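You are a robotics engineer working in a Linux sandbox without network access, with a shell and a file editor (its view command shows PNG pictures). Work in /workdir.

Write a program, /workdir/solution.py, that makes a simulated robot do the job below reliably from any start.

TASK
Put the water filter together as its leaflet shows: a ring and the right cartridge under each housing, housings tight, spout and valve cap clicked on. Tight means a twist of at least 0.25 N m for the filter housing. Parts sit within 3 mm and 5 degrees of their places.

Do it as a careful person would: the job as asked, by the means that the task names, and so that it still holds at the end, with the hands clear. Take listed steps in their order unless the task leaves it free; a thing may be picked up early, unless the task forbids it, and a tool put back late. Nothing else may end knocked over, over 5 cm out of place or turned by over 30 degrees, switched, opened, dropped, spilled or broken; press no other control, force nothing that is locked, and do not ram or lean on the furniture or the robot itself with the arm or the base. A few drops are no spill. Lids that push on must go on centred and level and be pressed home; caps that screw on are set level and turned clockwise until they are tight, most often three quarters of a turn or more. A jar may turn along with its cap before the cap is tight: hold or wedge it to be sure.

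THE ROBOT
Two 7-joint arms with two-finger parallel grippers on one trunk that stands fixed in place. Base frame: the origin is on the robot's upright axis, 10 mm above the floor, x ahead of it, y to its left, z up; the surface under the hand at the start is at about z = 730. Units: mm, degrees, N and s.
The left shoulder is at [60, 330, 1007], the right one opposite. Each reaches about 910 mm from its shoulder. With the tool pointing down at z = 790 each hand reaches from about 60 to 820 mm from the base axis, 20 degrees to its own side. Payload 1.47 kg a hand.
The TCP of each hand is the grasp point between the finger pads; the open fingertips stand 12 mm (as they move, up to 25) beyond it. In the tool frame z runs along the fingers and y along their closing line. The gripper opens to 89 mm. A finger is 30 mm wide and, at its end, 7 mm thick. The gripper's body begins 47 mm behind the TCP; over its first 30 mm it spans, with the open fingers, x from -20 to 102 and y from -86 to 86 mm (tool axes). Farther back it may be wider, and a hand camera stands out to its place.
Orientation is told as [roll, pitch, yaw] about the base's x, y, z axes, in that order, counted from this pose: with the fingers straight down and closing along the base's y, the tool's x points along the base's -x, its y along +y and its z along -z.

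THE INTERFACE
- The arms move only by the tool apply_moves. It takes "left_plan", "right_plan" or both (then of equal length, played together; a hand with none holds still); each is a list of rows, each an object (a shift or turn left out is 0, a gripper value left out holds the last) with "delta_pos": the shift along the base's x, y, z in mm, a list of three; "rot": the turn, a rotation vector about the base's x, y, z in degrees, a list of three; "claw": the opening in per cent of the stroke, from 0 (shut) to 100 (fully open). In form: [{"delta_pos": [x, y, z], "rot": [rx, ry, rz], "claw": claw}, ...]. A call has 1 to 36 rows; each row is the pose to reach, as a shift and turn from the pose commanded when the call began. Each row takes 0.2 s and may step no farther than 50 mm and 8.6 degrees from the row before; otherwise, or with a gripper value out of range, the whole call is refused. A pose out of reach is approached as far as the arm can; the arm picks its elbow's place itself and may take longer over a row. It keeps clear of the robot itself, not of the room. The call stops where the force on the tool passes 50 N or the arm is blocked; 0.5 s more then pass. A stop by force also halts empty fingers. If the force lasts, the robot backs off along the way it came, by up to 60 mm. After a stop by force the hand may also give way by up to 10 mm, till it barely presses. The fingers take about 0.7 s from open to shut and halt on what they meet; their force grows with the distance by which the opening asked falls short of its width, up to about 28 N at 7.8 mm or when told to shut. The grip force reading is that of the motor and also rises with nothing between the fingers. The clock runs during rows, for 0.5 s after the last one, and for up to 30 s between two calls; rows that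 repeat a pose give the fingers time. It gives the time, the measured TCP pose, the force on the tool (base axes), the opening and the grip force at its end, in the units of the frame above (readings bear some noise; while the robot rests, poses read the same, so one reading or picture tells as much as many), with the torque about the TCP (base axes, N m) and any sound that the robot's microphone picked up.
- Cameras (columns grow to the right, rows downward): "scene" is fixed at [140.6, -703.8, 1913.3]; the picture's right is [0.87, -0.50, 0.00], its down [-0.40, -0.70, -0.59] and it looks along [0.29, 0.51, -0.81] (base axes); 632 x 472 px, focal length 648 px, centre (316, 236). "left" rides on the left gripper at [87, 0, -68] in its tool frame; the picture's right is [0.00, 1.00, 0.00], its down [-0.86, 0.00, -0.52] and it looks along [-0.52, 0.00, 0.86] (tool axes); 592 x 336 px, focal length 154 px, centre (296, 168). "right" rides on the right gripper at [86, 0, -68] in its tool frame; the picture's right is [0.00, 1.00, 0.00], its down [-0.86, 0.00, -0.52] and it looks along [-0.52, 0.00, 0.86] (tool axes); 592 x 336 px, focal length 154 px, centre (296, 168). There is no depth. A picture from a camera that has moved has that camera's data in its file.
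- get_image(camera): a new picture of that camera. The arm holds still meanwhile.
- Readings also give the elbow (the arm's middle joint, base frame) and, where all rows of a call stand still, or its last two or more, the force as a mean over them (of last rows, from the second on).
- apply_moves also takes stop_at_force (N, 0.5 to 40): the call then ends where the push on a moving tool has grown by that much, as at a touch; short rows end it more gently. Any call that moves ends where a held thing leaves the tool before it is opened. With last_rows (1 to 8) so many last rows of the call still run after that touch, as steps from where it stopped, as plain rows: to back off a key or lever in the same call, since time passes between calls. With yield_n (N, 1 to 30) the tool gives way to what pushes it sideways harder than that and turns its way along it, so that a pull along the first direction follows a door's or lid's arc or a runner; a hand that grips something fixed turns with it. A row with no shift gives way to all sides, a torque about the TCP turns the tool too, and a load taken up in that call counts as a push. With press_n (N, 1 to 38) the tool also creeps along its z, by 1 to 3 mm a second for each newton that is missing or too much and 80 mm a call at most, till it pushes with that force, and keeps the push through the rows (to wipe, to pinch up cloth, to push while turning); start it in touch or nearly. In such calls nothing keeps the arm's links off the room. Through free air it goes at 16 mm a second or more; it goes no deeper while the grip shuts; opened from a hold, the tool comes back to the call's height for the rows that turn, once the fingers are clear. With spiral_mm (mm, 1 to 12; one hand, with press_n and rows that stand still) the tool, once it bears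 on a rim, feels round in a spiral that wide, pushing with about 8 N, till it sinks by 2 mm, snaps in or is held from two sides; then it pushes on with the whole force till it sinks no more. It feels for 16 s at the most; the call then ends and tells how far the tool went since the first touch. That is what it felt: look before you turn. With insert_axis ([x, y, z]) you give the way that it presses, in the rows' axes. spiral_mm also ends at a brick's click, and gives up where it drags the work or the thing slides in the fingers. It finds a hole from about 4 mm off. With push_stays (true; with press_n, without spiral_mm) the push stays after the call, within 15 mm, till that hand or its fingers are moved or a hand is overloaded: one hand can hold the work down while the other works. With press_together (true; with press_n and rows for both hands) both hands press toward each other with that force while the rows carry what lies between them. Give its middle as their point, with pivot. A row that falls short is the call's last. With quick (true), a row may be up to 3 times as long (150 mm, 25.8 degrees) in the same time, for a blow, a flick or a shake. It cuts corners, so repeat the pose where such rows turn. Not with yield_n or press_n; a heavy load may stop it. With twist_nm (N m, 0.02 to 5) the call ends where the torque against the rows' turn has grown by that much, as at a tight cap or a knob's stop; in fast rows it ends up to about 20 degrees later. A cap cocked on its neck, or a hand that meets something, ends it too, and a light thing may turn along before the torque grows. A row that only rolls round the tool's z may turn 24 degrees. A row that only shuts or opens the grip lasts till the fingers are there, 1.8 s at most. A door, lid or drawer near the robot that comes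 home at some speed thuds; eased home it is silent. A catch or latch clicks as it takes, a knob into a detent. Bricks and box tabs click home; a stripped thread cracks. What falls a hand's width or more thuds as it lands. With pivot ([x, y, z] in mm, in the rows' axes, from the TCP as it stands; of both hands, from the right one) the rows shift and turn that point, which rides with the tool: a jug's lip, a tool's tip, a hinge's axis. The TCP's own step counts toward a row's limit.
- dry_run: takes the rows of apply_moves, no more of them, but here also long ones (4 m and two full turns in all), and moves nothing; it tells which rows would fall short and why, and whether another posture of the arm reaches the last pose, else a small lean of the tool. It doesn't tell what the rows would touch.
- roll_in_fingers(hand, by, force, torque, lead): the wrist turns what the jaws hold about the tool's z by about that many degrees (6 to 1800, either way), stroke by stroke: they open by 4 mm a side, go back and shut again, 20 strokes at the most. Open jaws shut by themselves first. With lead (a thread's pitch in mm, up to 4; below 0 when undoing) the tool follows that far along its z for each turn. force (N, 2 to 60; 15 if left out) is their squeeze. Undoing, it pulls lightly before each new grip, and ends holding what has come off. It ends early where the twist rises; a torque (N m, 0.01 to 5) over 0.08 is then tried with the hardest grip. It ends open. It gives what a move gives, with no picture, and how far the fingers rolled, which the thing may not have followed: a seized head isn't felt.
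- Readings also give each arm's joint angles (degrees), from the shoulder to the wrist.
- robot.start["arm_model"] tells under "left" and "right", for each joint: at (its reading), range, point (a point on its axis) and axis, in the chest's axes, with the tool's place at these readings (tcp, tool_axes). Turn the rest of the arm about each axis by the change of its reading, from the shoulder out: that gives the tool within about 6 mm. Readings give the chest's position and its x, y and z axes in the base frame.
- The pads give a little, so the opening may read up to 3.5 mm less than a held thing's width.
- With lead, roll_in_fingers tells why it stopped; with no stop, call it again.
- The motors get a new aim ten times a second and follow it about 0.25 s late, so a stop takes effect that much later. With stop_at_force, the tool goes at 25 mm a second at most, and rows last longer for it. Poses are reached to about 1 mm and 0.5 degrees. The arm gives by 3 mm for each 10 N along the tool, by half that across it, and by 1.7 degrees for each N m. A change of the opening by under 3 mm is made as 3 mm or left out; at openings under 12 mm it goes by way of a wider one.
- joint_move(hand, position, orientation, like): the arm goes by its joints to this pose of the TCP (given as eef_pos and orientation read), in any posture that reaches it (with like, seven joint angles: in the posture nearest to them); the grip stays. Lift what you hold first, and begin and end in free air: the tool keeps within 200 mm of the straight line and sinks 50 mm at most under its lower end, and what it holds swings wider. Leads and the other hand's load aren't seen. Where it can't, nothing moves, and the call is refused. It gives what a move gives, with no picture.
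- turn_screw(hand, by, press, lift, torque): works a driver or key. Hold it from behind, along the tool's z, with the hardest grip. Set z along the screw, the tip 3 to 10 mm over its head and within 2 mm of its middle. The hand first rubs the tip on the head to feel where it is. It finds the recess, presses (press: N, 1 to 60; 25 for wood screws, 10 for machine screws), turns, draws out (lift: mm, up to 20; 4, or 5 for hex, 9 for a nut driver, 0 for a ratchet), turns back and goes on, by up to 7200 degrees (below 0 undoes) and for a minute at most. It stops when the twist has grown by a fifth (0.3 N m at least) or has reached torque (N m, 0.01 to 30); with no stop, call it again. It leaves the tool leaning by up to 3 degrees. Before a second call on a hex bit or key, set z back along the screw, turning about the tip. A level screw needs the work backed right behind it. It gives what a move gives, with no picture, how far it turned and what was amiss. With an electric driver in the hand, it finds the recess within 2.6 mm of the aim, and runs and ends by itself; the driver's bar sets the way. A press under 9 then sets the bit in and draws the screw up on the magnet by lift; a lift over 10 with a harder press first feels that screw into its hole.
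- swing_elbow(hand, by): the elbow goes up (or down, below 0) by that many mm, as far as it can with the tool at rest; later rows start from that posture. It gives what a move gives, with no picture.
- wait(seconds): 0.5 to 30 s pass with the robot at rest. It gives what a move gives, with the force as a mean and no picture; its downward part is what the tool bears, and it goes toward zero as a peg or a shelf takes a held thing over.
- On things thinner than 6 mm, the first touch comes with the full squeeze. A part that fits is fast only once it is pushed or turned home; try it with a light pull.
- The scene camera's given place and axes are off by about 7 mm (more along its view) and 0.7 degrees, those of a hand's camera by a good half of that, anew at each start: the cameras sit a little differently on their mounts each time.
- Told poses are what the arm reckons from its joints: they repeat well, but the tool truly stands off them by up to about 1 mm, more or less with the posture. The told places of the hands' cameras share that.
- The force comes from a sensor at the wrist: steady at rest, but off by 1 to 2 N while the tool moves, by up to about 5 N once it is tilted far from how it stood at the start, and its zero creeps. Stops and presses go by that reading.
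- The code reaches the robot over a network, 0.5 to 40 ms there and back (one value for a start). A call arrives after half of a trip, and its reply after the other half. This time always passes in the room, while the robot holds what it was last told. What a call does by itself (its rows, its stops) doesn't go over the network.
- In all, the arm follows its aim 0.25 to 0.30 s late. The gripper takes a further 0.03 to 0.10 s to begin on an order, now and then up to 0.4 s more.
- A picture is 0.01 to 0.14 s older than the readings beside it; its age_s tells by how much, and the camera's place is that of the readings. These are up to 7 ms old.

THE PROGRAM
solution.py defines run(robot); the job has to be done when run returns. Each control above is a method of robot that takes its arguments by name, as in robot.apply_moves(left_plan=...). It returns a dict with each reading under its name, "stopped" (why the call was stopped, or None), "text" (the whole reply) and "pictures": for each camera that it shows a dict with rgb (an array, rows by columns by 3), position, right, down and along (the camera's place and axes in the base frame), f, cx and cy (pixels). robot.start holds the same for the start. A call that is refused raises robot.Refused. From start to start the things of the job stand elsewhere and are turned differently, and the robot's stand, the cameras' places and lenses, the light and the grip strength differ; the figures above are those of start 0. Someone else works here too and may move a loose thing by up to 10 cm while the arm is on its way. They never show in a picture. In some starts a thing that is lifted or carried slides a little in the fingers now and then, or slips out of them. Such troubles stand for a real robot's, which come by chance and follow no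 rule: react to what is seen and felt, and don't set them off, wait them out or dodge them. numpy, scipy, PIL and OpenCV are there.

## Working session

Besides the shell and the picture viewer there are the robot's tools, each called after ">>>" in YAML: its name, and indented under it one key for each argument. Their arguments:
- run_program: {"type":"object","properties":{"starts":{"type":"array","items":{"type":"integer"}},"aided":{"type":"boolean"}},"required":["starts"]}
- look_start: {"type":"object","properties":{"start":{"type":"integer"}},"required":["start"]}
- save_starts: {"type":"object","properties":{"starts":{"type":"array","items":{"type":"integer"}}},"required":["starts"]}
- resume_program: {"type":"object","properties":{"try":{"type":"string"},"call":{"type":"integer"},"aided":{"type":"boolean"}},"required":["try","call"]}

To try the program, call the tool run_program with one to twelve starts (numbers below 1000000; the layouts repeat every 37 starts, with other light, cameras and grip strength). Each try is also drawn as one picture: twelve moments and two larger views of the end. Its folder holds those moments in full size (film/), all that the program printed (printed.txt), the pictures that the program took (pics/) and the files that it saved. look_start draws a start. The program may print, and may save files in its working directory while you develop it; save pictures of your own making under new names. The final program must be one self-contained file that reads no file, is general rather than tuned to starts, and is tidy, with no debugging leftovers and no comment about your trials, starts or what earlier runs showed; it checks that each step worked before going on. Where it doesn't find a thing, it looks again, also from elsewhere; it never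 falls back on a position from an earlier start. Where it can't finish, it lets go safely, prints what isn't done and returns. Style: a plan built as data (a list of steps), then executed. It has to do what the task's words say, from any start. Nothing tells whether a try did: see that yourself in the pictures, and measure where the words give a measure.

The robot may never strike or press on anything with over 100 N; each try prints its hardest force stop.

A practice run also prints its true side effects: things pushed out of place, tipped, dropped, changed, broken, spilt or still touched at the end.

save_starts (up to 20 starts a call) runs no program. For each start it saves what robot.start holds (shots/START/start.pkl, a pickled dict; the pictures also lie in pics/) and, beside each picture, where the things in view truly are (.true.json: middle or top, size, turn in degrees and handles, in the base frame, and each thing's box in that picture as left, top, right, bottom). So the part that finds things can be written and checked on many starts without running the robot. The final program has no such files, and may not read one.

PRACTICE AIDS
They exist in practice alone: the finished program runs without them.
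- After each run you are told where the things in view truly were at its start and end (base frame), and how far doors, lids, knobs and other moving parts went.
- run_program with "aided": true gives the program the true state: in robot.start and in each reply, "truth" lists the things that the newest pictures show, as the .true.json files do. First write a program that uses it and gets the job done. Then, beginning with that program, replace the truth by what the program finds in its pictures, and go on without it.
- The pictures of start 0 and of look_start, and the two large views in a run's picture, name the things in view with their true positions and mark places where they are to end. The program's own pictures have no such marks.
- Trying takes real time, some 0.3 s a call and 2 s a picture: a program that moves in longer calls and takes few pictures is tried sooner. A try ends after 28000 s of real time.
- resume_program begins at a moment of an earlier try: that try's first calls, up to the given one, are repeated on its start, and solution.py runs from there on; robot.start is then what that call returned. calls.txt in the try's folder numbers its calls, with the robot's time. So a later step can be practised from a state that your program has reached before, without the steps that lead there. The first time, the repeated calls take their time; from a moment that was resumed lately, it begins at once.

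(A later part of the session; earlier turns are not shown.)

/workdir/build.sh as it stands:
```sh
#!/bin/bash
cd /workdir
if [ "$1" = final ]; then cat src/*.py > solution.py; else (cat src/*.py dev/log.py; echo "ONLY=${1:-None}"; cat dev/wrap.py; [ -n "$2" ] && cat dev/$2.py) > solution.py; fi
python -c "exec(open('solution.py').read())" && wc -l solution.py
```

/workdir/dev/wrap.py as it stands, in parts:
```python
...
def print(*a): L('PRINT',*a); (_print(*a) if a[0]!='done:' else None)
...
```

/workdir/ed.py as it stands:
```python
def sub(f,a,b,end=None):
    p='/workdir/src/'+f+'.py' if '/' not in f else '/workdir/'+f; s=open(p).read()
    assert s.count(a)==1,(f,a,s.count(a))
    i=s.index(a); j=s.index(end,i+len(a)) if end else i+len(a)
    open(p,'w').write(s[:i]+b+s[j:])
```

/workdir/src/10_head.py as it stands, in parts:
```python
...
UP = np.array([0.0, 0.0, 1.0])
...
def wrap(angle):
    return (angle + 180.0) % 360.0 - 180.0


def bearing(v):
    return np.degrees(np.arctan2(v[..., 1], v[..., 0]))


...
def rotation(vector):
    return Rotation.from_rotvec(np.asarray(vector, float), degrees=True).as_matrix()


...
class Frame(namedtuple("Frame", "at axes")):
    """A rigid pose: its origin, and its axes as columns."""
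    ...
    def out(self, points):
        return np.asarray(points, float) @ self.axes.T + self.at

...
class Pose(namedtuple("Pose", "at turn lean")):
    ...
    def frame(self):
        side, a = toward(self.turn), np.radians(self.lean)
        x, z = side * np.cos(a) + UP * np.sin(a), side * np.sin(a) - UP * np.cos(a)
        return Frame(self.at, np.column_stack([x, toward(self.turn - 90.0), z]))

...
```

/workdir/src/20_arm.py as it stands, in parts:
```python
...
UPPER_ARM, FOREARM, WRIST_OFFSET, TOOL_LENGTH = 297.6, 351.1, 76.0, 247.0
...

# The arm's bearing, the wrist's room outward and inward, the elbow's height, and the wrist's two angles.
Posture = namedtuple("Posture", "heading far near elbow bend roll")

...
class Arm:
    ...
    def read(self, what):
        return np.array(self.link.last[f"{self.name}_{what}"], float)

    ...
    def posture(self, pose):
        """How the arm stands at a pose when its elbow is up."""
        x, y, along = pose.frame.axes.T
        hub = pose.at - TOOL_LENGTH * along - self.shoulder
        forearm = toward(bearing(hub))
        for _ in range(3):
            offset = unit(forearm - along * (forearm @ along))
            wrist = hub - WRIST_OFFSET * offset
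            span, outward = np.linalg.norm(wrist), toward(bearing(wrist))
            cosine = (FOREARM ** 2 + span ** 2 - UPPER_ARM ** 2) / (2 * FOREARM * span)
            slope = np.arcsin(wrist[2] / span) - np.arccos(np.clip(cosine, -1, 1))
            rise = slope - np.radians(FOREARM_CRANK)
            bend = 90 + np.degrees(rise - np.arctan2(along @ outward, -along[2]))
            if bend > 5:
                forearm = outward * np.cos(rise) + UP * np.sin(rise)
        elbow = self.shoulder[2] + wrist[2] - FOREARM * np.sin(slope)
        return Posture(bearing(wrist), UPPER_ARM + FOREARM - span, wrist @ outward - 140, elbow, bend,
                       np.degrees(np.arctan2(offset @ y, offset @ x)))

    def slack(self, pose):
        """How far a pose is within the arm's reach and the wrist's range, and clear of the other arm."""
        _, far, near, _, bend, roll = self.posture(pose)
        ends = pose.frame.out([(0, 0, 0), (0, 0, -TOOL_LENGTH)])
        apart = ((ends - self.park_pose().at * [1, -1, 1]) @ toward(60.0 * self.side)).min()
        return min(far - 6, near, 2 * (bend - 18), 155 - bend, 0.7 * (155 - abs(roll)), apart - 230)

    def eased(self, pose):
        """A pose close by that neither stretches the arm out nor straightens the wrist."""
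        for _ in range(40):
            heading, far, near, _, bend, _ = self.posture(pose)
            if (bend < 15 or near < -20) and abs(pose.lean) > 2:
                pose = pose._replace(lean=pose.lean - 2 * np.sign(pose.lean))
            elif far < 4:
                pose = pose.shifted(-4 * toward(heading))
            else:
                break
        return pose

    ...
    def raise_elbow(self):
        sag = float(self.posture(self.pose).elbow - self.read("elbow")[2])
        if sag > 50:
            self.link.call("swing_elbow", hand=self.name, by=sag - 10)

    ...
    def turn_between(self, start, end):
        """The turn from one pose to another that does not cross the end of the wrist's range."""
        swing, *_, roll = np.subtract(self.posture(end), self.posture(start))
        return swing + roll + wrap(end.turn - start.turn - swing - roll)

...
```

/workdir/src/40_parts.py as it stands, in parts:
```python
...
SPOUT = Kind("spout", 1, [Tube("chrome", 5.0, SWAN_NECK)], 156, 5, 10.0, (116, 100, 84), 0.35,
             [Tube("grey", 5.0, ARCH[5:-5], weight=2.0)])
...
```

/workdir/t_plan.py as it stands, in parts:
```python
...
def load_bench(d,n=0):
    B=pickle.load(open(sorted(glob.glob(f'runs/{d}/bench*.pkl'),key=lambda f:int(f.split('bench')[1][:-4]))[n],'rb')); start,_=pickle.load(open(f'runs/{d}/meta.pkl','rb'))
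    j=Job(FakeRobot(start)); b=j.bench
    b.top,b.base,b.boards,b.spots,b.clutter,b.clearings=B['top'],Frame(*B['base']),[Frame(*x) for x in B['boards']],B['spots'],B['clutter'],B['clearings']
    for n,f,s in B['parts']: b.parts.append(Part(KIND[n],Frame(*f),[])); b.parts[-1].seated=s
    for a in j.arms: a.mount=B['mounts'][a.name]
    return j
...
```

```bash
cd /workdir && cat src/50_bench.py; cat ed.py ev.sh lg.sh; cat dev/d1.py dev/wrap.py dev/log.py; cat t_plan.py
```

```text
# ---------------------------------------------------------------- what is on the bench

COLLARS, VALVE, SOCKET = [(-85.0, 0.0), (0.0, 0.0), (85.0, 0.0)], (168.7, -26.0), (168.7, 26.0)    # on the base
RING_RESTS, HOLDER = [(-90.0, 40.0), (0.0, 40.0), (90.0, 40.0)], (89.5, -45.0)                  # on the seal board
SPOUT_SAG = 1.0         # how far the spout leans in its holder
LEAST_PERCHED = 0.19    # the score that will do for a part in a place that is made for it
INLET = (-136.0, 0.0, 16.0)
FITTINGS = np.concatenate(
    [Drum("white", radius, 32, top).surface + (*place, 0) for place, radius, top in
     [(c, 22, 46) for c in COLLARS] + [(c, 5.5, 56) for c in COLLARS] + [(VALVE, 5, 46), (SOCKET, 11, 50)]]
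    + [grid(np.arange(-130, 211, 10), np.arange(-50, 51, 10), 32).reshape(-1, 3)])
STANDS = np.concatenate([Drum("teal", 9, 8, 28).surface + (*HOLDER, 0)] + [
    grid(x + np.arange(-32, 33, 4), y + np.array([-13, -9, 9, 13]), 12.5).reshape(-1, 3) for x, y in RING_RESTS])
CELL = 5.0
XS, YS = np.arange(200, 1000, CELL), np.arange(-850, 750, CELL)


def grown(mask, distance):
    return CELL * ndimage.distance_transform_edt(~mask) <= distance


class Part:
    def __init__(self, kind, frame, views):
        self.kind, self.frame, self.seated = kind, frame, False
        self.views = views      # those that show it where it is now

    @property
    def middle(self):
        return self.frame.out(self.kind.middle)


class Bench:
    """The base, the boards, the parts, and a mound over everything else that stands there."""

    def __init__(self):
        self.top, self.base, self.boards, self.parts = 740.0, None, [], []
        self.spots = self.clutter = self.clearings = None

    def find_slabs(self, views):
        base = find_slab(views, BASE, self.top, XS, YS, range(0, 180, 4))
        boards = []
        while len(boards) < 2 and None not in boards:
            boards.append(find_slab(views, BOARD, self.top, XS, YS, range(-88, 92, 4), boards))
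        if None in (base, *boards):
            raise Trouble("the base or a board is not in sight")
        self.base, self.boards = base, boards

    def orient_slabs(self, views):
        """Turn the base's frame so that its dark fittings and its blue inlet fit, and put the seal board first."""
        def whiteness(base):
            patch = grid(np.arange(-6, 7, 3), np.arange(-6, 7, 3), 0)
            points = base.out([patch + (*VALVE, 35), patch + (*SOCKET, 50)])
            return evidence(views, "shade", points).mean() - 0.3 * evidence(views, "blue", base.out([INLET]))[0]

        def rings_on(board):
            points = np.concatenate([RING.surface + (*rest, 16) for rest in RING_RESTS])
            return evidence(views, "red", board.out(points)).mean()

        self.base = min(self.base, reverse(BASE, self.base), key=whiteness)
        self.boards = sorted((max(board, reverse(BOARD, board), key=rings_on) for board in self.boards),
                             key=rings_on, reverse=True)

    def move_slab(self, slab, old, new):
        """Move all that stands on a slab along with it."""
        for part in self.parts:
            if slab.outside(old.into(part.frame.at)) < 0:
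                part.frame, part.views = new.carrying(part.frame.seen_from(old)), []
        return new

    def fit_slab(self, slab, frame, views, shift, turn):
        for view in views:
            view.cover(self.parts)
        return refine([slab], frame, views, frame, [shift, shift, 0.01, 0.001, 0.001, turn], (12, 7, 4, 2))

    def follow_base(self, views):
        """Fit the base to close views, for it slides a little as parts are pushed on."""
        base, share = self.fit_slab(BASE, self.base, views, 1.5, 1)
        if share < 0.25:
            raise Lost("the base is not where it was")
        self.base = self.move_slab(BASE, self.base, base)

    def seek_slab(self, slab, old, views):
        """The best fit of a slab within a hand's length of where it was, and its share."""
        xs, ys = (np.arange(-300, 301, CELL) + centre for centre in old.out(slab.middle)[:2])
        new = find_slab(views, slab, self.top, xs, ys, old.yaw + np.arange(-40, 41, 4), within=120) or old
        return max((self.fit_slab(slab, frame, views, 9, 5) for frame in (old, new)), key=lambda fit: fit[1])

    def follow_boards(self, views):
        """Follow a board where close views show that it has slid."""
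        for i, old in enumerate(self.boards):
            if flat_distance(old.at, views[0].tool.at) < 220:
                new, share = self.fit_slab(BOARD, old, views, 4, 2)
                if share < 0.5:
                    new, share = self.seek_slab(BOARD, old, views)
                if share > 0.5 and flat_distance(new.out(BOARD.rim), old.out(BOARD.rim)).mean() > 2:
                    self.boards[i] = self.move_slab(BOARD, old, new)

    def follow_slabs(self, views):
        """Find the base and the boards again, near where they were."""
        self.base, *self.boards = (self.move_slab(slab, old, self.seek_slab(slab, old, views)[0])
                                   for slab, old in self.slabs())

    def slabs(self):
        return [(BASE, self.base)] + [(BOARD, board) for board in self.boards]

    def floor(self, points):
        """The height of the flat top under points."""
        heights = [slab.height * (slab.outside(frame.into(points)) < 0) for slab, frame in self.slabs()]
        return self.top + np.max(heights, axis=0)

    def map_clutter(self, wood):
        cells = grid(XS, YS, self.top)
        known = self.floor(cells) > self.top
        for part in self.parts:
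            known |= flat_distance(cells, part.middle) < (75 if part.frame.tilt > 45 else 40)
        known = grown(known, 15)
        behind_edge = np.maximum.accumulate(~grown(wood < 0.35, 10), axis=0)
        other = ~grown(~grown((wood < 0.35) & ~known & behind_edge, 60), 60) & ~known
        depth = CELL * ndimage.distance_transform_edt(other)
        self.clutter = (cells + UP * np.minimum(25 + 1.8 * depth, 270)[..., None])[::3, ::3][other[::3, ::3]]
        taken = (wood < 0.35) | other | (self.floor(cells) > self.top) | grown(~behind_edge, 20)
        self.clearings = cells[::8, ::8][~grown(taken, 48)[::8, ::8]]

    def without(self, parts):
        bench = copy(self)
        bench.parts = [part for part in self.parts if part not in parts]
        return bench

    def loose(self, kind):
        return [part for part in self.parts if part.kind is kind and not part.seated]

    def lacks(self, kind):
        return kind.count - sum(part.kind is kind for part in self.parts)

    def clearings_near(self, point, ignoring):
        clearings = self.clearings[self.room(self.clearings + 20 * UP, ignoring) > 45]
        return clearings[np.argsort(flat_distance(clearings, point))][:40]

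    def room(self, points, ignoring=None):
        """The distance of points from the inlet and from all known parts but one."""
        return np.min([np.linalg.norm(points - self.base.out(INLET), axis=-1) - 12]
                      + [p.kind.distance(p.frame.into(points)) for p in self.parts if p is not ignoring], axis=0)

    def obstacles(self, ignoring):
        """Points on all known things but one part; the hand comes from above, so the spout's arch is filled in."""
        return np.concatenate([self.base.out(FITTINGS), self.boards[0].out(STANDS)]
                              + [board.out(BOARD.rim + BOARD.height * UP) for board in self.boards]
                              + [p.frame.out(p.kind.surface) - under * UP for p in self.parts if p is not ignoring
                                 for under in range(0, 101 if p.kind is SPOUT else 1, 33)])

    def perched(self, kind, views, spots, ignoring):
        """Fits of a spout in its holder or socket, and of a housing over a cartridge."""
        places = {SPOUT: [self.boards[0].out((*HOLDER, BOARD.height)), self.base.out((*SOCKET, 35))],
                  HOUSING: [self.base.out((*collar, 42)) for collar in COLLARS]}.get(kind, [])
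        others = [part for part in self.parts if part.kind is kind and part is not ignoring]
        for at in places:
            if flat_distance(spots, at).min() < 20 and all(flat_distance(at, part.frame.at) > 20 for part in others):
                seeds = [Frame(at, rotation(UP * yaw) @ rotation([0, SPOUT_SAG, 0])) for yaw in range(0, 360, 3)]
                upright = Frame.upright(at)
                yield climb(kind, seeds if kind is SPOUT else [upright], views, [0, 0, 0, 0, 0, 2], upright)

    def sightings(self, kind, views, spots, tries, ignoring=None):
        """The frames at which the views show a part of that kind that is not known already."""
        perched = sorted(self.perched(kind, views, spots, ignoring), key=lambda fit: -fit[1])
        sure = 0.3 if kind is SPOUT else LEAST_PERCHED
        yield from (frame for frame, score in perched if score > sure)
        spots = spots[self.room(spots + 10 * UP, ignoring) > 2] + 6 * UP * (kind is RING)
        for frame, score in search(kind, views, spots, tries):
            room = self.room(frame.out(kind.core), ignoring)
            if score > kind.least_score and (np.median(room) > 3 if kind is RING else room.min() > 0):
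                yield self.settle(kind, frame, views)
        yield from (frame for frame, score in perched if LEAST_PERCHED < score <= sure)

    def take_stock(self, views):
        cells = grid(XS, YS, self.top)
        wood = evidence(views, "wood", cells)
        cells[..., 2] = self.floor(cells)
        on_bench = ~grown(~grown(~grown(wood < 0.35, 10) | (cells[..., 2] > self.top), 70), 70)
        self.spots = cells[::2, ::2][on_bench[::2, ::2]]
        self.parts = [part for part in self.parts if part.seated]
        for kind in (CERAMIC, CARBON, COTTON, HOUSING, RING, CAP, SPOUT):
            for _, frame in zip(range(self.lacks(kind)), self.sightings(kind, views, self.spots, 2 * kind.count + 3)):
                self.parts.append(Part(kind, frame, views))
        self.map_clutter(wood)

    def weighed_down(self, kind, ats, axes, views, margin):
        """The agreement of many poses of a spout, marked down for its height and for sinking into a top."""
        points = kind.surface @ axes.transpose(0, 2, 1) + ats[:, None]
        sunk = np.maximum(self.floor(points) + kind.radius - 1 - points[..., 2], 0).max(1)
        return agreement(kind, ats, axes, views, margin) - 0.03 * sunk - 0.005 * points[..., 2].mean(1)

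    def settle(self, kind, frame, views):
        """Fit a part finely; one that is about upright stands square on what is under it."""
        if kind is SPOUT and frame.tilt < 10:
            return climb(kind, [frame], views, [0.3, 0.3, 0, 0.3, 0.3, 2], Frame.upright(frame.at))[0]
        if kind is SPOUT:
            for spread in (5, 3, 1.5):
                frame, _ = climb(kind, [frame], views, [spread] * 6, measure=self.weighed_down)
            return frame
        middle = Frame.upright(frame.out(kind.middle))
        seeds = [frame]
        if kind is CAP:     # its outline is much the same however it lies
            seeds += [way.shifted(middle.at - way.out(kind.middle)) for way in resting(kind)[1:8]]
        free, _ = max((refine(kind.shapes, seed, views, middle, [5] * 3 + [15] * 3, (4, 3, 2), 0.45) for seed in seeds),
                      key=lambda fit: fit[1] + 0.06 * fit[0].axis[2] ** 8)
        if kind is CAP:
            free = hole_down(free, views)
        elif free.tilt > 120 and kind is not HOUSING:
            free = flipped(kind, free)
        slant = min(free.tilt, 180 - free.tilt)
        if slant > 45:
            return free
        at = free.out(kind.middle) - kind.middle
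        floors = self.floor(at + 9 * toward(np.arange(0, 360, 45.0)))
        floor = floors[np.argmin(abs(floors - at[2]))]
        on_floor = at[2] < floor + (4 if kind is RING or floor > self.top + 20 else 9)
        square = Frame.upright([*at[:2], floor if on_floor else at[2]])
        square, _ = refine(kind.shapes, flipped(kind, square) if free.tilt > 90 else square, views, square,
                           [5, 5, 0.01 if on_floor else 3] + [0.001] * 3, (4, 3, 2))
        leans = kind in (RING, CAP) or score_of(kind, free, views) > score_of(kind, square, views) + 0.08
        return free if leans and slant > (6 if kind is RING else 13) else square


def sub(f,a,b,end=None):
    p='/workdir/src/'+f+'.py' if '/' not in f else '/workdir/'+f; s=open(p).read()
    assert s.count(a)==1,(f,a,s.count(a))
    i=s.index(a); j=s.index(end,i+len(a)) if end else i+len(a)
    open(p,'w').write(s[:i]+b+s[j:])
#!/bin/bash
grep -E "^## (> pick|DROP|> draw_out|PRINT|< find_again|< still|> push_ring|> put_aside|< touch)" runs/$1/log.txt | sed "s/np.float64//g; s/array//g; s/cartridge//; s/## //; s/sealing //; s/valve //g; s/'//g; s/  */ /g; s/still_there/still/; s/find_again/find/; s/PRINT .*: /!! /; s/\([0-9][0-9][0-9]\)\.[0-9]\?/\1/g" | cut -c1-${W:-130}
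#!/bin/bash
# lg.sh run pattern nth after
f=/workdir/runs/$1/log.txt; n=$(grep -n "$2" $f | sed -n "${3:-1}p" | cut -d: -f1); sed -n "$((n-${5:-0})),$((n+${4:-14}))p" $f | grep -v '^## > \(still\|follow\)' | sed "s/'//g; s/stop_at_force/sf/; s/, /,/g" | sed "${Q:-s/ q\\[[^]]*\\]//}; s/stopped in row/STOP/; s/the force on the tool changed.*/force/; s/array//g; s/apply //" | cut -c1-${W:-230}

# experiment: let go of parts on the way, once for each step in DROPS
_tv=Job.travel; RND=[None]; CUR=[None]; DONE=set()
_do=Job.do
def do(s,step):
    CUR[0]=step; return _do(s,step)
Job.do=do
def tv(s,goal,gap=None):
    if RND[0] is None: RND[0]=np.random.default_rng(int(abs(s.link.robot.start['pictures']['left']['rgb'].sum())))
    if s.part and s.part.kind in DROP and s.part.kind is CUR[0].kind and CUR[0] not in DONE:
        DONE.add(CUR[0]); a=s.arm
        path=path_to(s.bench,a,goal,a.gap,s.part,(s.part.kind,s.held)); rows=a.rows_to(path+[goal],42,7.5)[:36]
        n=min(len(rows)-1,RND[0].integers(2,9)); rows=rows[:n+1]; rows[n-1]['claw']=min(100,(max(a.gap+5,13))/.888)
        L('DROP',s.part.kind.name,n); a.play(rows); a.set_gap(0); raise Trouble('dropped on purpose')
    return _tv(s,goal,gap)
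Job.travel=tv
_p2=print
def print(*a):
    if 'on purpose' not in a[0]: _p2(*a)
DROP=[COTTON,CARBON,CERAMIC,CAP,RING,HOUSING,SPOUT]
NAMES={RING:'sealing ring',COTTON:'cotton cartridge',CARBON:'carbon cartridge',CERAMIC:'ceramic cartridge',HOUSING:'filter housing',CAP:'valve cap',SPOUT:'swan-neck spout'}
np.set_printoptions(precision=1,suppress=True,linewidth=200)
SPY=[None]; JOB=[None]
def L(*a): SPY[0].f.write('## '+' '.join(map(str,a))+'\n'); SPY[0].f.flush()
_print=print
def print(*a): L('PRINT',*a); (_print(*a) if a[0]!='done:' else None)
def terr(k,f):
    T=[t for t in SPY[0].truth if t['name']==NAMES[k]]
    if not T: return ''
    c=f.out(k.middle+[36*(k is SPOUT),0,0]); t=min(T,key=lambda t:np.linalg.norm(c-t['centre']))
    return 'ERR %s tilt %.1f/%s'%(c-t['centre'],f.tilt,t['tilt'])
def hook(cls,name,post=None,pre=None):
    o=getattr(cls,name)
    def f(s,*a,**k):
        old=TAG[0]; TAG[0]=name; L('>',name,pre(s,*a) if pre else '')
        try: r=o(s,*a,**k)
        finally: TAG[0]=old
        if post: L('<',name,post(s,r,*a))
        return r
    setattr(cls,name,f)
def dump(b):
    pickle.dump(dict(top=b.top,base=tuple(b.base),boards=[tuple(x) for x in b.boards],parts=[(NAMES[p.kind],tuple(p.frame),p.seated) for p in b.parts],spots=b.spots,clutter=b.clutter,clearings=b.clearings,mounts={a.name:a.mount for a in JOB[0].arms}),open('bench%d.pkl'%SPY[0].n,'wb'))
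    return [(p.kind.name[:4],p.middle.round().tolist(),round(p.frame.tilt)) for p in b.parts if not p.seated]
hook(Bench,'take_stock',lambda s,r,v:dump(s))
hook(Job,'survey',pre=lambda s,a:JOB.__setitem__(0,s))
hook(Job,'pick',lambda s,r,p,c:(s.held.at,s.held.axis*57.3),lambda s,p,c:'%s %s ease %.1f %s lean %.0f/%.0f roll %.0f/%.0f goal %s'%(p.kind.name,p.middle,c.ease,c.arm.name,c.pick.lean,c.place.lean,c.arm.posture(c.pick).roll,c.arm.posture(c.place).roll,c.goal.at))
hook(Job,'still_there',lambda s,r,p,v:(r,'%.2f'%score_of(p.kind,p.frame,[v]),terr(p.kind,p.frame)))
HB=[None]
def sl_post(s,v):
    SPY[0].meta[-1]['held']=(NAMES[s.part.kind],tuple(HB[0])); k=s.part.kind
    return (s.held.at,s.held.axis*57.3,'CHANGED %s'%(s.held.at-HB[0].at) if k is not RING and abs(s.held.at-HB[0].at).max()>.01 else '',terr(k,v.tool.carrying(s.held)))
hook(Job,'sight_load',sl_post,lambda s:HB.__setitem__(0,s.held))
hook(Bench,'follow_base',lambda s,r,v:(s.base.out([34,0,28]),'%.1f'%s.base.yaw,'share %.2f'%refine([BASE],s.base,v,s.base,[.01]*6,(2,))[1],[(t['centre'],t['yaw']) for t in SPY[0].truth if 'base' in t['name']]))
hook(Job,'is_socketed',lambda s,r:r)
hook(Job,'touch_top',lambda s,r,p:r)
hook(Job,'gauge',lambda s,r,*a:s.held.at,lambda s,*a:s.held.at)
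hook(Job,'sink',lambda s,r,*a:(r,'foot %.1f'%s.foot_height()))
hook(Job,'push_ring',pre=lambda s,p,*a:a)
hook(Job,'find_again',lambda s,r,p:(p.middle,'%.2f'%score_of(p.kind,p.frame,p.views),terr(p.kind,p.frame)))
hook(Job,'insert',lambda s,r,*a:'foot %.1f'%s.foot_height())
hook(Job,'draw_out',pre=lambda s,p,k:(p.middle,k.start,k.shift))
for n in('overview','centre','put_aside','screw','click','recover','set_down','push_home'): hook(Job,n)
_run=run
def run(robot):
    SPY[0]=Spy(robot)
    if ONLY is not None: PLAN[:]=[PLAN[i] for i in ONLY]
    if not PLAN:
        j=Job(SPY[0]); j.survey(0); return
    _run(SPY[0])

# ---- development logging
import pickle, time
class Spy:
    def __init__(s, robot):
        s.r=robot; s.start=robot.start; s.Refused=robot.Refused; s.meta=[]; s.n=0; s.f=open('log.txt','w'); s.truth={}; s.last=dict(robot.start)
    def __getattr__(s, name):
        def f(**kw):
            s.n+=1
            try: r=getattr(s.r,name)(**kw)
            except s.Refused as e:
                s.f.write('%d %s REFUSED %s\n'%(s.n,name,e)); raise
            s.last.update(r)
            h=kw.get('hand') or kw.get('camera') or ('left' if 'left_plan' in kw else 'right')
            if name=='get_image':
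                s.meta.append(dict(n=s.n,cam=h,tag=TAG[0],truth=r.get('truth'),read={k:v for k,v in s.last.items() if k.startswith(('left','right'))},pic={k:v for k,v in r['pictures'][h].items() if k!='rgb'}))
                pickle.dump((dict((k,v) for k,v in s.start.items() if k!='pictures'),s.meta),open('meta.pkl','wb'))
                s.f.write('%d pic %s #%d\n'%(s.n,h,len(s.meta)-1))
                if r.get('truth'): s.truth=r['truth']
            elif name=='dry_run': s.f.write('%d dry %s\n'%(s.n,r['text'][:400]))
            else:
                o={k:v for k,v in kw.items() if 'plan' not in k and k not in('hand','position','orientation','like')}
                ex=[l[:150] for l in r['text'].split('\n') if not l.startswith(('left_','right_','chest','time_s')) and 'joints allow' not in l]
                s.f.write('%d t%.0f %s %s %d %s -> %s %s F%s Tz%s g%s/%s q%s %s\n'%(s.n,r['time_s'],name[:5],h[0],len(kw.get(h+'_plan',[])),o or '',r[h+'_eef_pos'],r[h+'_orientation'],r[h+'_force'],r[h+'_wrist_torque'][2],r[h+'_finger_gap'],r[h+'_grasp_force'],[round(q) for q in r[h+'_joint angles']],ex or ''))
            s.f.flush()
            return r
        return f
TAG=['']
from lib import *; from data import *
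import time,sys
exec(open('dev/wrap.py').read().split('\n')[0]); KIND={v:k for k,v in NAMES.items()}
def load_bench(d,n=0):
    B=pickle.load(open(sorted(glob.glob(f'runs/{d}/bench*.pkl'),key=lambda f:int(f.split('bench')[1][:-4]))[n],'rb')); start,_=pickle.load(open(f'runs/{d}/meta.pkl','rb'))
    j=Job(FakeRobot(start)); b=j.bench
    b.top,b.base,b.boards,b.spots,b.clutter,b.clearings=B['top'],Frame(*B['base']),[Frame(*x) for x in B['boards']],B['spots'],B['clutter'],B['clearings']
    for n,f,s in B['parts']: b.parts.append(Part(KIND[n],Frame(*f),[])); b.parts[-1].seated=s
    for a in j.arms: a.mount=B['mounts'][a.name]
    return j
def simulate(j):
    b=j.bench; out=[]
    for step in PLAN:
        dp=DEPTHS[step.kind]; goal=j.seat(step,dp.rest)
        for k in range(4):
            options=[]
            for part in sorted(b.loose(step.kind),key=lambda p:p.frame.tilt):
                if part.frame.tilt<45 or not options:
                    c=next_carry(b,j.arms,part,goal,dp.hover-dp.rest); options+=[(c,part)] if c else []
            if not options: out.append(step.kind.name[:3]+' FAIL'); break
            c,part=max(options,key=lambda o:o[0].ease)
            out.append('%s %s%.0f%s %.0f'%(step.kind.name[:3],c.arm.name[0].upper(),c.pick.lean,'' if c.goal is goal else '>%.0f%s'%(c.place.lean,'rest' if c.goal.tilt<1 else 'LIE'),c.ease)+(' psi%.0f h%.0f'%(wrap(part.frame.yaw-c.pick.turn),part.frame.into(c.pick.at)[2]) if step.kind is SPOUT else ''))
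            part.frame=c.goal
            if c.goal is goal: part.frame=j.seat(step,dp.home); part.seated=True; break
    return out
if __name__=='__main__':
    for d in sys.argv[1:]:
        d=d.split('/')[-1]; t=time.time(); j=load_bench(d); o=simulate(j); print(d[4:],len(j.bench.parts),'%.0fs'%(time.time()-t),'|'.join(o),flush=True)
def setup(d,n=0):
    j=load_bench(d,n); start,M,arms,mk=views_of(d,globals())
    for a in j.arms: arms[a.name].mount=a.mount
    return j,j.bench,start,M,mk
def true_base(T,top=None):
    t=[t for t in T if 'base' in t['name']][0]; f=Frame.upright(t['centre'],t['yaw']); return Frame(f.out([-34,0,-28]),f.axes)
```

```bash
cd /workdir && cp -r src /tmp/src_bak1 && cat > /tmp/e.py <<'EOF'
from ed import sub
sub('20_arm','''# The arm's bearing, the wrist's room outward and inward, the elbow's height, and the wrist's two angles.
Posture = namedtuple("Posture", "heading far near elbow bend roll")''','''# The arm's bearing, the wrist's room outward and inward, the wrist's two angles, and the forearm's two ends.
Posture = namedtuple("Posture", "heading far near bend roll wrist elbow")''')
sub('20_arm','''        elbow = self.shoulder[2] + wrist[2] - FOREARM * np.sin(slope)
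''','''        elbow = wrist - FOREARM * (outward * np.cos(slope) + UP * np.sin(slope))
        return Posture(bearing(wrist), UPPER_ARM + FOREARM - span, wrist @ outward - 140, bend,
                       np.degrees(np.arctan2(offset @ y, offset @ x)), self.shoulder + wrist, self.shoulder + elbow)

''','    def slack(')
sub('20_arm','_, far, near, _, bend, roll = self.posture(pose)','_, far, near, bend, roll, *_ = self.posture(pose)')
sub('20_arm','heading, far, near, _, bend, _ = self.posture(pose)','heading, far, near, bend, *_ = self.posture(pose)')
sub('20_arm','sag = float(self.posture(self.pose).elbow - self.read("elbow")[2])','sag = float(self.posture(self.pose).elbow[2] - self.read("elbow")[2])')
sub('20_arm','''        swing, *_, roll = np.subtract(self.posture(end), self.posture(start))
        return swing + roll + wrap(end.turn - start.turn - swing - roll)''','''        before, after = self.posture(start), self.posture(end)
        rough = after.heading + after.roll - before.heading - before.roll
        return rough + wrap(end.turn - start.turn - rough)''')
EOF
python /tmp/e.py 2>&1 || PYTHONPATH=/workdir python /tmp/e.py; ./build.sh; cat lib.py; ls runs | tail -30; for r in 020_start5 017_start31 018_start21; do echo $r; grep -n -B2 "PRINT.*stopped on its way\|PRINT.*fell short" runs/$r/log.txt | cut -c1-260 | head -8; done
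```

```text
2021 solution.py
import glob
exec(''.join(open(f).read() for f in sorted(glob.glob('/workdir/src/*.py'))))
np.set_printoptions(precision=2,suppress=True,linewidth=170)
016_start2
016_start24
016_start3
016_start31
016_start33
016_start34
016_start6
017_start1
017_start31
017_start33
018_start0
018_start11
018_start21
018_start29
018_start31
018_start5
018_start7
018_start8
019_start0
019_start21
019_start28
019_start30
019_start5
019_start9
020_start0
020_start21
020_start28
020_start30
020_start5
020_start9
020_start5
017_start31
018_start21
138-## < still_there (True, '0.97', 'ERR [-0.4  1.  -0.8] tilt 89.3/90')
139-103 t224 apply r 2  -> [534.5, -265.6, 805.3] [2.2, 59.3, -57.4] F[-0.1, 0.2, -1.1] Tz0.0 g40.8/0.2 q[-61, 79, 71, 92, -19, 83, -109] ['the right forearm leant on something, up to 56 N', 'hardest press of base, trunk or arm so far: 55 N', 'stops so far: 1'
140:## PRINT valve cap clicked on: the right arm was stopped on its way
--
143-## > pick valve cap [ 519.6 -249.   745.2] ease 7.2 right lean 60/-29 roll 151/11 goal [ 560.  -210.   735.4]
144-105 t233 apply r 6  -> [528.4, -263.1, 810.8] [0.9, 59.5, -59.0] F[-0.2, 1.1, -1.0] Tz0.04 g40.8/0.1 q[-62, 77, 71, 94, -18, 82, -108] ['the right forearm leant on something, up to 18 N', 'hardest press of base, trunk or arm so far: 55 N', 'stops so far: 2
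145:## PRINT valve cap clicked on: the right arm was stopped on its way
--
```

```bash
cd /workdir && export OMP_NUM_THREADS=1 && grep -n "leant on" runs/01[2-9]*/log.txt runs/020*/log.txt | cut -c1-250; cat t_elb.py | head -40
```

```text
runs/017_start31/log.txt:594:406 t696 apply r 31  -> [559.3, -152.7, 812.9] [-0.3, 60.9, -90.5] F[0.3, -0.4, -0.5] Tz0.01 g26.4/27.5 q[-70, 94, 78, 118, -43, 43, -70] ['the right forearm leant on something, up to 6 N']
runs/018_start21/log.txt:134:100 t222 apply r 18  -> [530.9, -264.1, 808.5] [0.8, 59.6, -58.6] F[0.0, 0.9, -0.8] Tz0.03 g40.8/0.0 q[-61, 79, 71, 92, -18, 83, -108] ['the right forearm leant on something, up to 16 N']
runs/018_start21/log.txt:135:101 t223 apply r 2  -> [530.9, -264.4, 807.7] [0.5, 59.5, -59.0] F[-0.1, 0.9, -0.9] Tz0.04 g40.8/0.0 q[-61, 78, 71, 93, -19, 83, -108] ['the right forearm leant on something, up to 28 N']
runs/018_start21/log.txt:139:103 t224 apply r 2  -> [534.5, -265.6, 805.3] [2.2, 59.3, -57.4] F[-0.1, 0.2, -1.1] Tz0.0 g40.8/0.2 q[-61, 79, 71, 92, -19, 83, -109] ['the right forearm leant on something, up to 56 N', 'hardest press of base, trunk or a
runs/018_start21/log.txt:142:104 t226 apply r 6  -> [551.5, -294.8, 826.1] [2.1, 59.4, -57.4] F[-0.2, 1.0, -1.1] Tz0.03 g40.8/0.0 q[-59, 78, 72, 84, -17, 89, -110] ['the right forearm leant on something, up to 11 N', 'hardest press of base, trunk or 
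runs/018_start21/log.txt:144:105 t233 apply r 6  -> [528.4, -263.1, 810.8] [0.9, 59.5, -59.0] F[-0.2, 1.1, -1.0] Tz0.04 g40.8/0.1 q[-62, 77, 71, 94, -18, 82, -108] ['the right forearm leant on something, up to 18 N', 'hardest press of base, trunk or 
runs/018_start21/log.txt:147:106 t235 apply r 6  -> [545.1, -293.0, 830.1] [0.7, 59.6, -59.3] F[-0.1, 0.9, -1.3] Tz0.03 g40.8/0.1 q[-60, 77, 71, 87, -16, 88, -109] ['the right forearm leant on something, up to 7 N', 'hardest press of base, trunk or a
runs/018_start21/log.txt:149:107 t242 apply r 5  -> [529.6, -262.4, 809.5] [0.7, 59.5, -59.0] F[0.0, 1.1, -0.9] Tz0.06 g40.8/0.0 q[-61, 77, 70, 94, -17, 82, -109] ['the right forearm leant on something, up to 16 N', 'hardest press of base, trunk or a
runs/018_start21/log.txt:150:108 t243 apply r 2  -> [529.8, -263.2, 809.8] [1.2, 59.7, -59.1] F[-0.1, 0.9, -1.3] Tz0.04 g40.8/0.0 q[-62, 77, 70, 94, -17, 81, -109] ['the right forearm leant on something, up to 29 N', 'hardest press of base, trunk or 
runs/018_start21/log.txt:154:110 t244 apply r 2  -> [533.2, -263.5, 807.3] [1.9, 58.9, -58.6] F[-0.1, 1.1, -1.0] Tz0.04 g40.8/0.1 q[-61, 77, 70, 94, -17, 81, -109] ['the right forearm leant on something, up to 55 N', 'hardest press of base, trunk or 
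runs/018_start21/log.txt:157:111 t246 apply r 5  -> [549.6, -293.8, 827.4] [1.7, 59.0, -58.8] F[0.2, 1.0, -1.1] Tz0.06 g40.8/0.0 q[-60, 76, 71, 86, -16, 87, -110] ['the right forearm leant on something, up to 6 N', 'hardest press of base, trunk or ar
runs/018_start21/log.txt:159:112 t253 apply r 5  -> [529.2, -261.9, 808.1] [0.8, 59.8, -58.3] F[-0.1, 1.0, -1.1] Tz0.04 g40.8/0.0 q[-60, 77, 70, 93, -16, 82, -110] ['the right forearm leant on something, up to 14 N', 'hardest press of base, trunk or 
runs/018_start21/log.txt:160:113 t254 apply r 2  -> [528.6, -263.2, 807.8] [0.1, 59.9, -58.5] F[0.0, 1.0, -1.2] Tz0.05 g40.8/0.0 q[-60, 77, 69, 92, -16, 83, -110] ['the right forearm leant on something, up to 22 N', 'hardest press of base, trunk or a
runs/018_start21/log.txt:164:115 t256 apply r 2  -> [534.8, -263.7, 803.9] [2.4, 58.9, -56.5] F[0.4, 0.9, 0.6] Tz0.06 g40.8/0.1 q[-60, 77, 69, 92, -17, 82, -111] ['the right forearm leant on something, up to 56 N', 'hardest press of base, trunk or ar
runs/018_start21/log.txt:167:116 t257 apply r 6  -> [551.4, -294.0, 824.7] [2.4, 58.9, -56.6] F[0.0, 0.9, -1.4] Tz0.04 g40.8/0.0 q[-58, 76, 70, 84, -16, 89, -112] ['the right forearm leant on something, up to 9 N', 'hardest press of base, trunk or ar
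runs/018_start21/log.txt:169:117 t264 apply r 6  -> [528.7, -261.4, 806.4] [-0.3, 60.0, -59.3] F[0.1, 0.6, -1.3] Tz0.04 g40.8/0.0 q[-60, 76, 69, 93, -15, 82, -110] ['the right forearm leant on something, up to 12 N', 'hardest press of base, trunk or 
runs/018_start21/log.txt:173:119 t266 apply r 2  -> [533.0, -262.7, 802.5] [1.8, 58.9, -57.5] F[0.0, 0.9, -1.2] Tz0.05 g40.8/0.0 q[-60, 76, 68, 92, -16, 82, -111] ['the right forearm leant on something, up to 46 N', 'hardest press of base, trunk or a
runs/018_start21/log.txt:174:120 t267 apply r 2  -> [534.2, -263.3, 802.6] [2.3, 58.7, -56.9] F[-0.5, 1.0, -1.0] Tz-0.01 g40.8/0.0 q[-59, 76, 68, 92, -16, 81, -111] ['the right forearm leant on something, up to 55 N', 'hardest press of base, trunk or
runs/018_start21/log.txt:177:121 t269 apply r 5  -> [551.2, -292.3, 822.3] [2.2, 58.8, -57.0] F[-0.1, 1.3, -1.4] Tz0.06 g40.8/0.0 q[-58, 75, 69, 85, -15, 88, -112] ['the right forearm leant on something, up to 6 N', 'hardest press of base, trunk or a
runs/018_start21/log.txt:179:122 t276 apply r 6  -> [527.8, -262.1, 805.7] [-0.4, 60.0, -59.1] F[0.0, 1.2, -1.3] Tz0.06 g40.8/0.0 q[-60, 75, 68, 93, -15, 82, -111] ['the right forearm leant on something, up to 5 N', 'hardest press of base, trunk or a
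runs/018_start21/log.txt:183:124 t278 apply r 2  -> [532.8, -262.8, 802.3] [2.3, 59.1, -56.9] F[-0.1, 1.3, -1.2] Tz0.06 g40.8/0.0 q[-59, 76, 68, 92, -15, 82, -112] ['the right forearm leant on something, up to 43 N', 'hardest press of base, trunk or 
runs/018_start21/log.txt:184:125 t279 apply r 3  -> [534.2, -263.6, 801.0] [1.2, 58.7, -58.0] F[0.0, 1.1, -1.2] Tz0.04 g40.8/0.0 q[-59, 75, 68, 92, -15, 81, -112] ['the right forearm leant on something, up to 67 N', 'hardest press of base, trunk or a
runs/018_start21/log.txt:187:126 t281 apply r 6  -> [550.7, -292.7, 821.0] [0.8, 58.9, -58.3] F[-0.2, 1.1, -1.5] Tz0.04 g40.8/0.1 q[-58, 75, 68, 85, -14, 88, -112] ['the right forearm leant on something, up to 6 N', 'hardest press of base, trunk or a
runs/018_start21/log.txt:189:127 t288 apply r 5  -> [527.2, -262.7, 805.7] [-0.3, 60.0, -59.2] F[0.0, 0.8, -1.2] Tz0.04 g40.8/0.1 q[-60, 74, 67, 93, -14, 82, -111] ['the right forearm leant on something, up to 19 N', 'hardest press of base, trunk or 
runs/018_start21/log.txt:198:131 t298 apply r 2  -> [533.3, -262.9, 802.0] [1.8, 59.1, -57.5] F[0.2, 1.1, -0.8] Tz0.08 g40.8/0.1 q[-59, 74, 67, 92, -14, 81, -113] ['the right forearm leant on something, up to 37 N', 'hardest press of base, trunk or a
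runs/018_start21/log.txt:199:132 t299 apply r 2  -> [534.8, -262.9, 800.5] [2.3, 58.8, -57.1] F[0.0, 1.0, -1.1] Tz0.05 g40.8/0.0 q[-59, 74, 67, 92, -14, 81, -113] ['the right forearm leant on something, up to 42 N', 'hardest press of base, trunk or a
runs/018_start21/log.txt:202:133 t300 apply r 6  -> [551.0, -292.8, 820.5] [2.1, 58.9, -57.2] F[-0.1, 1.2, -1.1] Tz0.05 g40.8/0.0 q[-57, 74, 67, 85, -13, 87, -114] ['the right forearm leant on something, up to 6 N', 'hardest press of base, trunk or a
runs/018_start21/log.txt:208:136 t309 apply r 2  -> [534.1, -262.7, 802.9] [1.7, 59.1, -58.3] F[0.0, 0.7, -1.1] Tz0.03 g40.8/0.0 q[-59, 74, 66, 93, -13, 80, -113] ['the right forearm leant on something, up to 41 N', 'hardest press of base, trunk or a
runs/018_start21/log.txt:209:137 t310 apply r 2  -> [534.1, -262.5, 802.1] [2.1, 58.9, -57.9] F[0.0, 1.0, -1.2] Tz0.03 g40.8/0.0 q[-59, 74, 66, 93, -13, 80, -113] ['the right forearm leant on something, up to 46 N', 'hardest press of base, trunk or a
runs/018_start21/log.txt:212:138 t312 apply r 6  -> [550.6, -292.6, 821.4] [2.0, 59.0, -58.0] F[-0.1, 0.9, -1.2] Tz0.03 g40.8/0.2 q[-58, 73, 66, 86, -12, 86, -114] ['the right forearm leant on something, up to 6 N', 'hardest press of base, trunk or a
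runs/018_start21/log.txt:218:141 t321 apply r 2  -> [531.8, -262.2, 799.9] [1.6, 58.9, -57.7] F[0.0, 0.9, -0.7] Tz0.04 g40.8/0.1 q[-58, 73, 66, 93, -13, 80, -113] ['the right forearm leant on something, up to 31 N', 'hardest press of base, trunk or a
runs/018_start21/log.txt:219:142 t322 apply r 2  -> [533.1, -262.8, 800.1] [2.3, 59.2, -57.2] F[-0.5, 1.3, -1.1] Tz0.01 g40.8/0.1 q[-58, 73, 66, 93, -12, 80, -114] ['the right forearm leant on something, up to 59 N', 'hardest press of base, trunk or 
runs/018_start21/log.txt:222:143 t323 apply r 6  -> [550.3, -292.3, 819.8] [2.2, 59.2, -57.3] F[-0.1, 1.3, -0.9] Tz0.06 g40.8/0.2 q[-57, 73, 66, 85, -12, 87, -115] ['the right forearm leant on something, up to 25 N', 'hardest press of base, trunk or 
runs/020_start5/log.txt:310:214 t442 apply r 5  -> [688.4, -110.9, 807.1] [1.3, 57.6, -73.8] F[0.0, -0.6, -0.4] Tz-0.01 g26.4/27.7 q[-25, 76, 56, 63, 3, 68, -104] ['the right forearm leant on something, up to 16 N']
runs/020_start5/log.txt:311:215 t442 apply r 2  -> [687.3, -110.8, 803.7] [1.1, 57.3, -74.1] F[-0.3, -0.9, -0.3] Tz-0.06 g26.4/27.5 q[-25, 76, 55, 64, 3, 67, -104] ['the right forearm leant on something, up to 23 N']
runs/020_start5/log.txt:315:217 t444 apply r 2  -> [680.9, -112.0, 780.2] [-1.8, 53.6, -76.3] F[0.0, -0.2, -0.5] Tz0.0 g26.4/28.0 q[-24, 76, 53, 65, 1, 66, -103] ['the right forearm leant on something, up to 22 N']
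import sys; args=sys.argv[1:]; sys.argv=sys.argv[:1]
from t_plan import *
R=[]
for f in sorted(sum([glob.glob(f'runs/{a}*/meta.pkl') for a in args],[])):
    start,M=pickle.load(open(f,'rb')); link=Link(FakeRobot(start)); arms={n:Arm(link,n) for n in('left','right')}
    for m in M:
        link.last={**link.last,**m['read']}; a=arms[m['cam']]; q=a.read('joint angles'); am=start['arm_model'][a.name]
        chest=Frame(np.array(start["chest position"]), np.array(start["chest axes"]).T)
        P=np.array(am['point'],float); A=np.array(am['axis'],float)
        for i in range(7):
            r=rotation(A[i]*(q[i]-am['at'][i])); P[i+1:]=(P[i+1:]-P[i])@r.T+P[i]; A[i+1:]=A[i+1:]@r.T
        P=chest.out(P); e=a.read('elbow')-a.shoulder; w=unit(P[5]-a.shoulder); up=unit(UP-w*w[2]); sd=np.cross(up,w)
        R.append((f.split('/')[1],m['n'],m['tag'],a.side*np.degrees(np.arctan2(e@sd,e@up)),e[2],(w*(e@w)+up*np.hypot(e@sd,e@up))[2]-e[2],a.pose.lean,a.posture(a.pose).roll,a.posture(a.pose).bend,q))
for tag in sorted({r[2] for r in R}):
    s=np.array([r[3] for r in R if r[2]==tag]); print(tag,len(s),np.percentile(s,[0,2,10,50,90,98,100]).round())
for r in sorted(R,key=lambda r:-abs(r[3]))[:40:3]: print(*r[:3],np.round(r[3:9]),r[9].round())
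print(am['range'])
```

```bash
cd /workdir && export OMP_NUM_THREADS=1 && cat > t_fore.py <<'EOF'
import sys,re; args=sys.argv[1:]; sys.argv=sys.argv[:1]
from t_plan import *
def seg(p,a,b):
    t=np.clip((p-a)@(b-a)/((b-a)@(b-a)),0,1); d=np.linalg.norm(p-a-t[:,None]*(b-a),axis=1); i=d.argmin(); return d[i],t[i]
for d,n in (('017_start31',406),('018_start21',100),('018_start21',104),('018_start21',106),('020_start5',214),('020_start5',213)):
    j=load_bench(d); b=j.bench; start=j.link.robot.start
    l=[l for l in open(f'runs/{d}/log.txt') if l.startswith(f'{n} t')]
    if not l: continue
    l=l[0]; v=[eval(x) for x in re.findall(r'\[[-\d., ]*\]',l)]
    a=j.arms[1]; j.link.last={**j.link.last,'right_eef_pos':v[0],'right_orientation':v[1]}; q=v[3]; am=start['arm_model']['right']
    chest=Frame(np.array(start["chest position"]), np.array(start["chest axes"]).T)
    P=np.array(am['point'],float); A=np.array(am['axis'],float)
    for i in range(7):
        r=rotation(A[i]*(q[i]-am['at'][i])); P[i+1:]=(P[i+1:]-P[i])@r.T+P[i]; A[i+1:]=A[i+1:]@r.T
    P=chest.out(P); po=a.posture(a.pose); sp=[p for p in b.parts if p.kind is SPOUT][0]; pts=sp.frame.out(SPOUT.surface)
    print(d,n,'top %.0f'%b.top,'wrist',P[5],po.wrist,'elbow',P[3],po.elbow,'real',np.round(seg(pts,P[5],P[3]),2),'model',np.round(seg(pts,po.wrist,po.elbow),2))
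EOF
python t_fore.py
```

```text
017_start31 406 top 747 wrist [ 486.06 -381.75  911.82] [ 510.44 -339.7   984.45] elbow [ 207.76 -586.17  975.55] [ 258.36 -334.12 1228.78] real [78.36  0.11] model [152.29   0.  ]
018_start21 100 top 731 wrist [ 571.05 -477.28  948.22] [ 588.31 -439.92  988.99] elbow [ 244.18 -560.41 1045.93] [ 298.39 -379.63 1177.62] real [77.49  0.15] model [141.72   0.  ]
018_start21 104 top 731 wrist [ 590.84 -503.02  974.85] [ 607.46 -471.66 1006.03] elbow [ 251.89 -552.91 1051.85] [ 304.14 -393.22 1164.5 ] real [106.06   0.19] model [155.6    0.07]
018_start21 106 top 731 wrist [ 582.97 -497.95  970.33] [ 599.34 -470.87 1009.56] elbow [ 247.4  -555.83 1056.06] [ 298.67 -392.38 1172.99] real [100.78   0.17] model [155.01   0.04]
020_start5 214 top 733 wrist [ 667.46 -318.66  957.11] [ 675.28 -307.67  974.12] elbow [ 342.28 -413.99 1049.23] [ 344.77 -319.72 1091.96] real [93.48  0.06] model [115.98   0.  ]
020_start5 213 top 733 wrist [ 664.76 -331.44 1039.52] [ 668.83 -312.62 1056.68] elbow [ 329.71 -422.84 1091.52] [ 327.22 -322.43 1137.17] real [158.62   0.02] model [182.04   0.  ]
```

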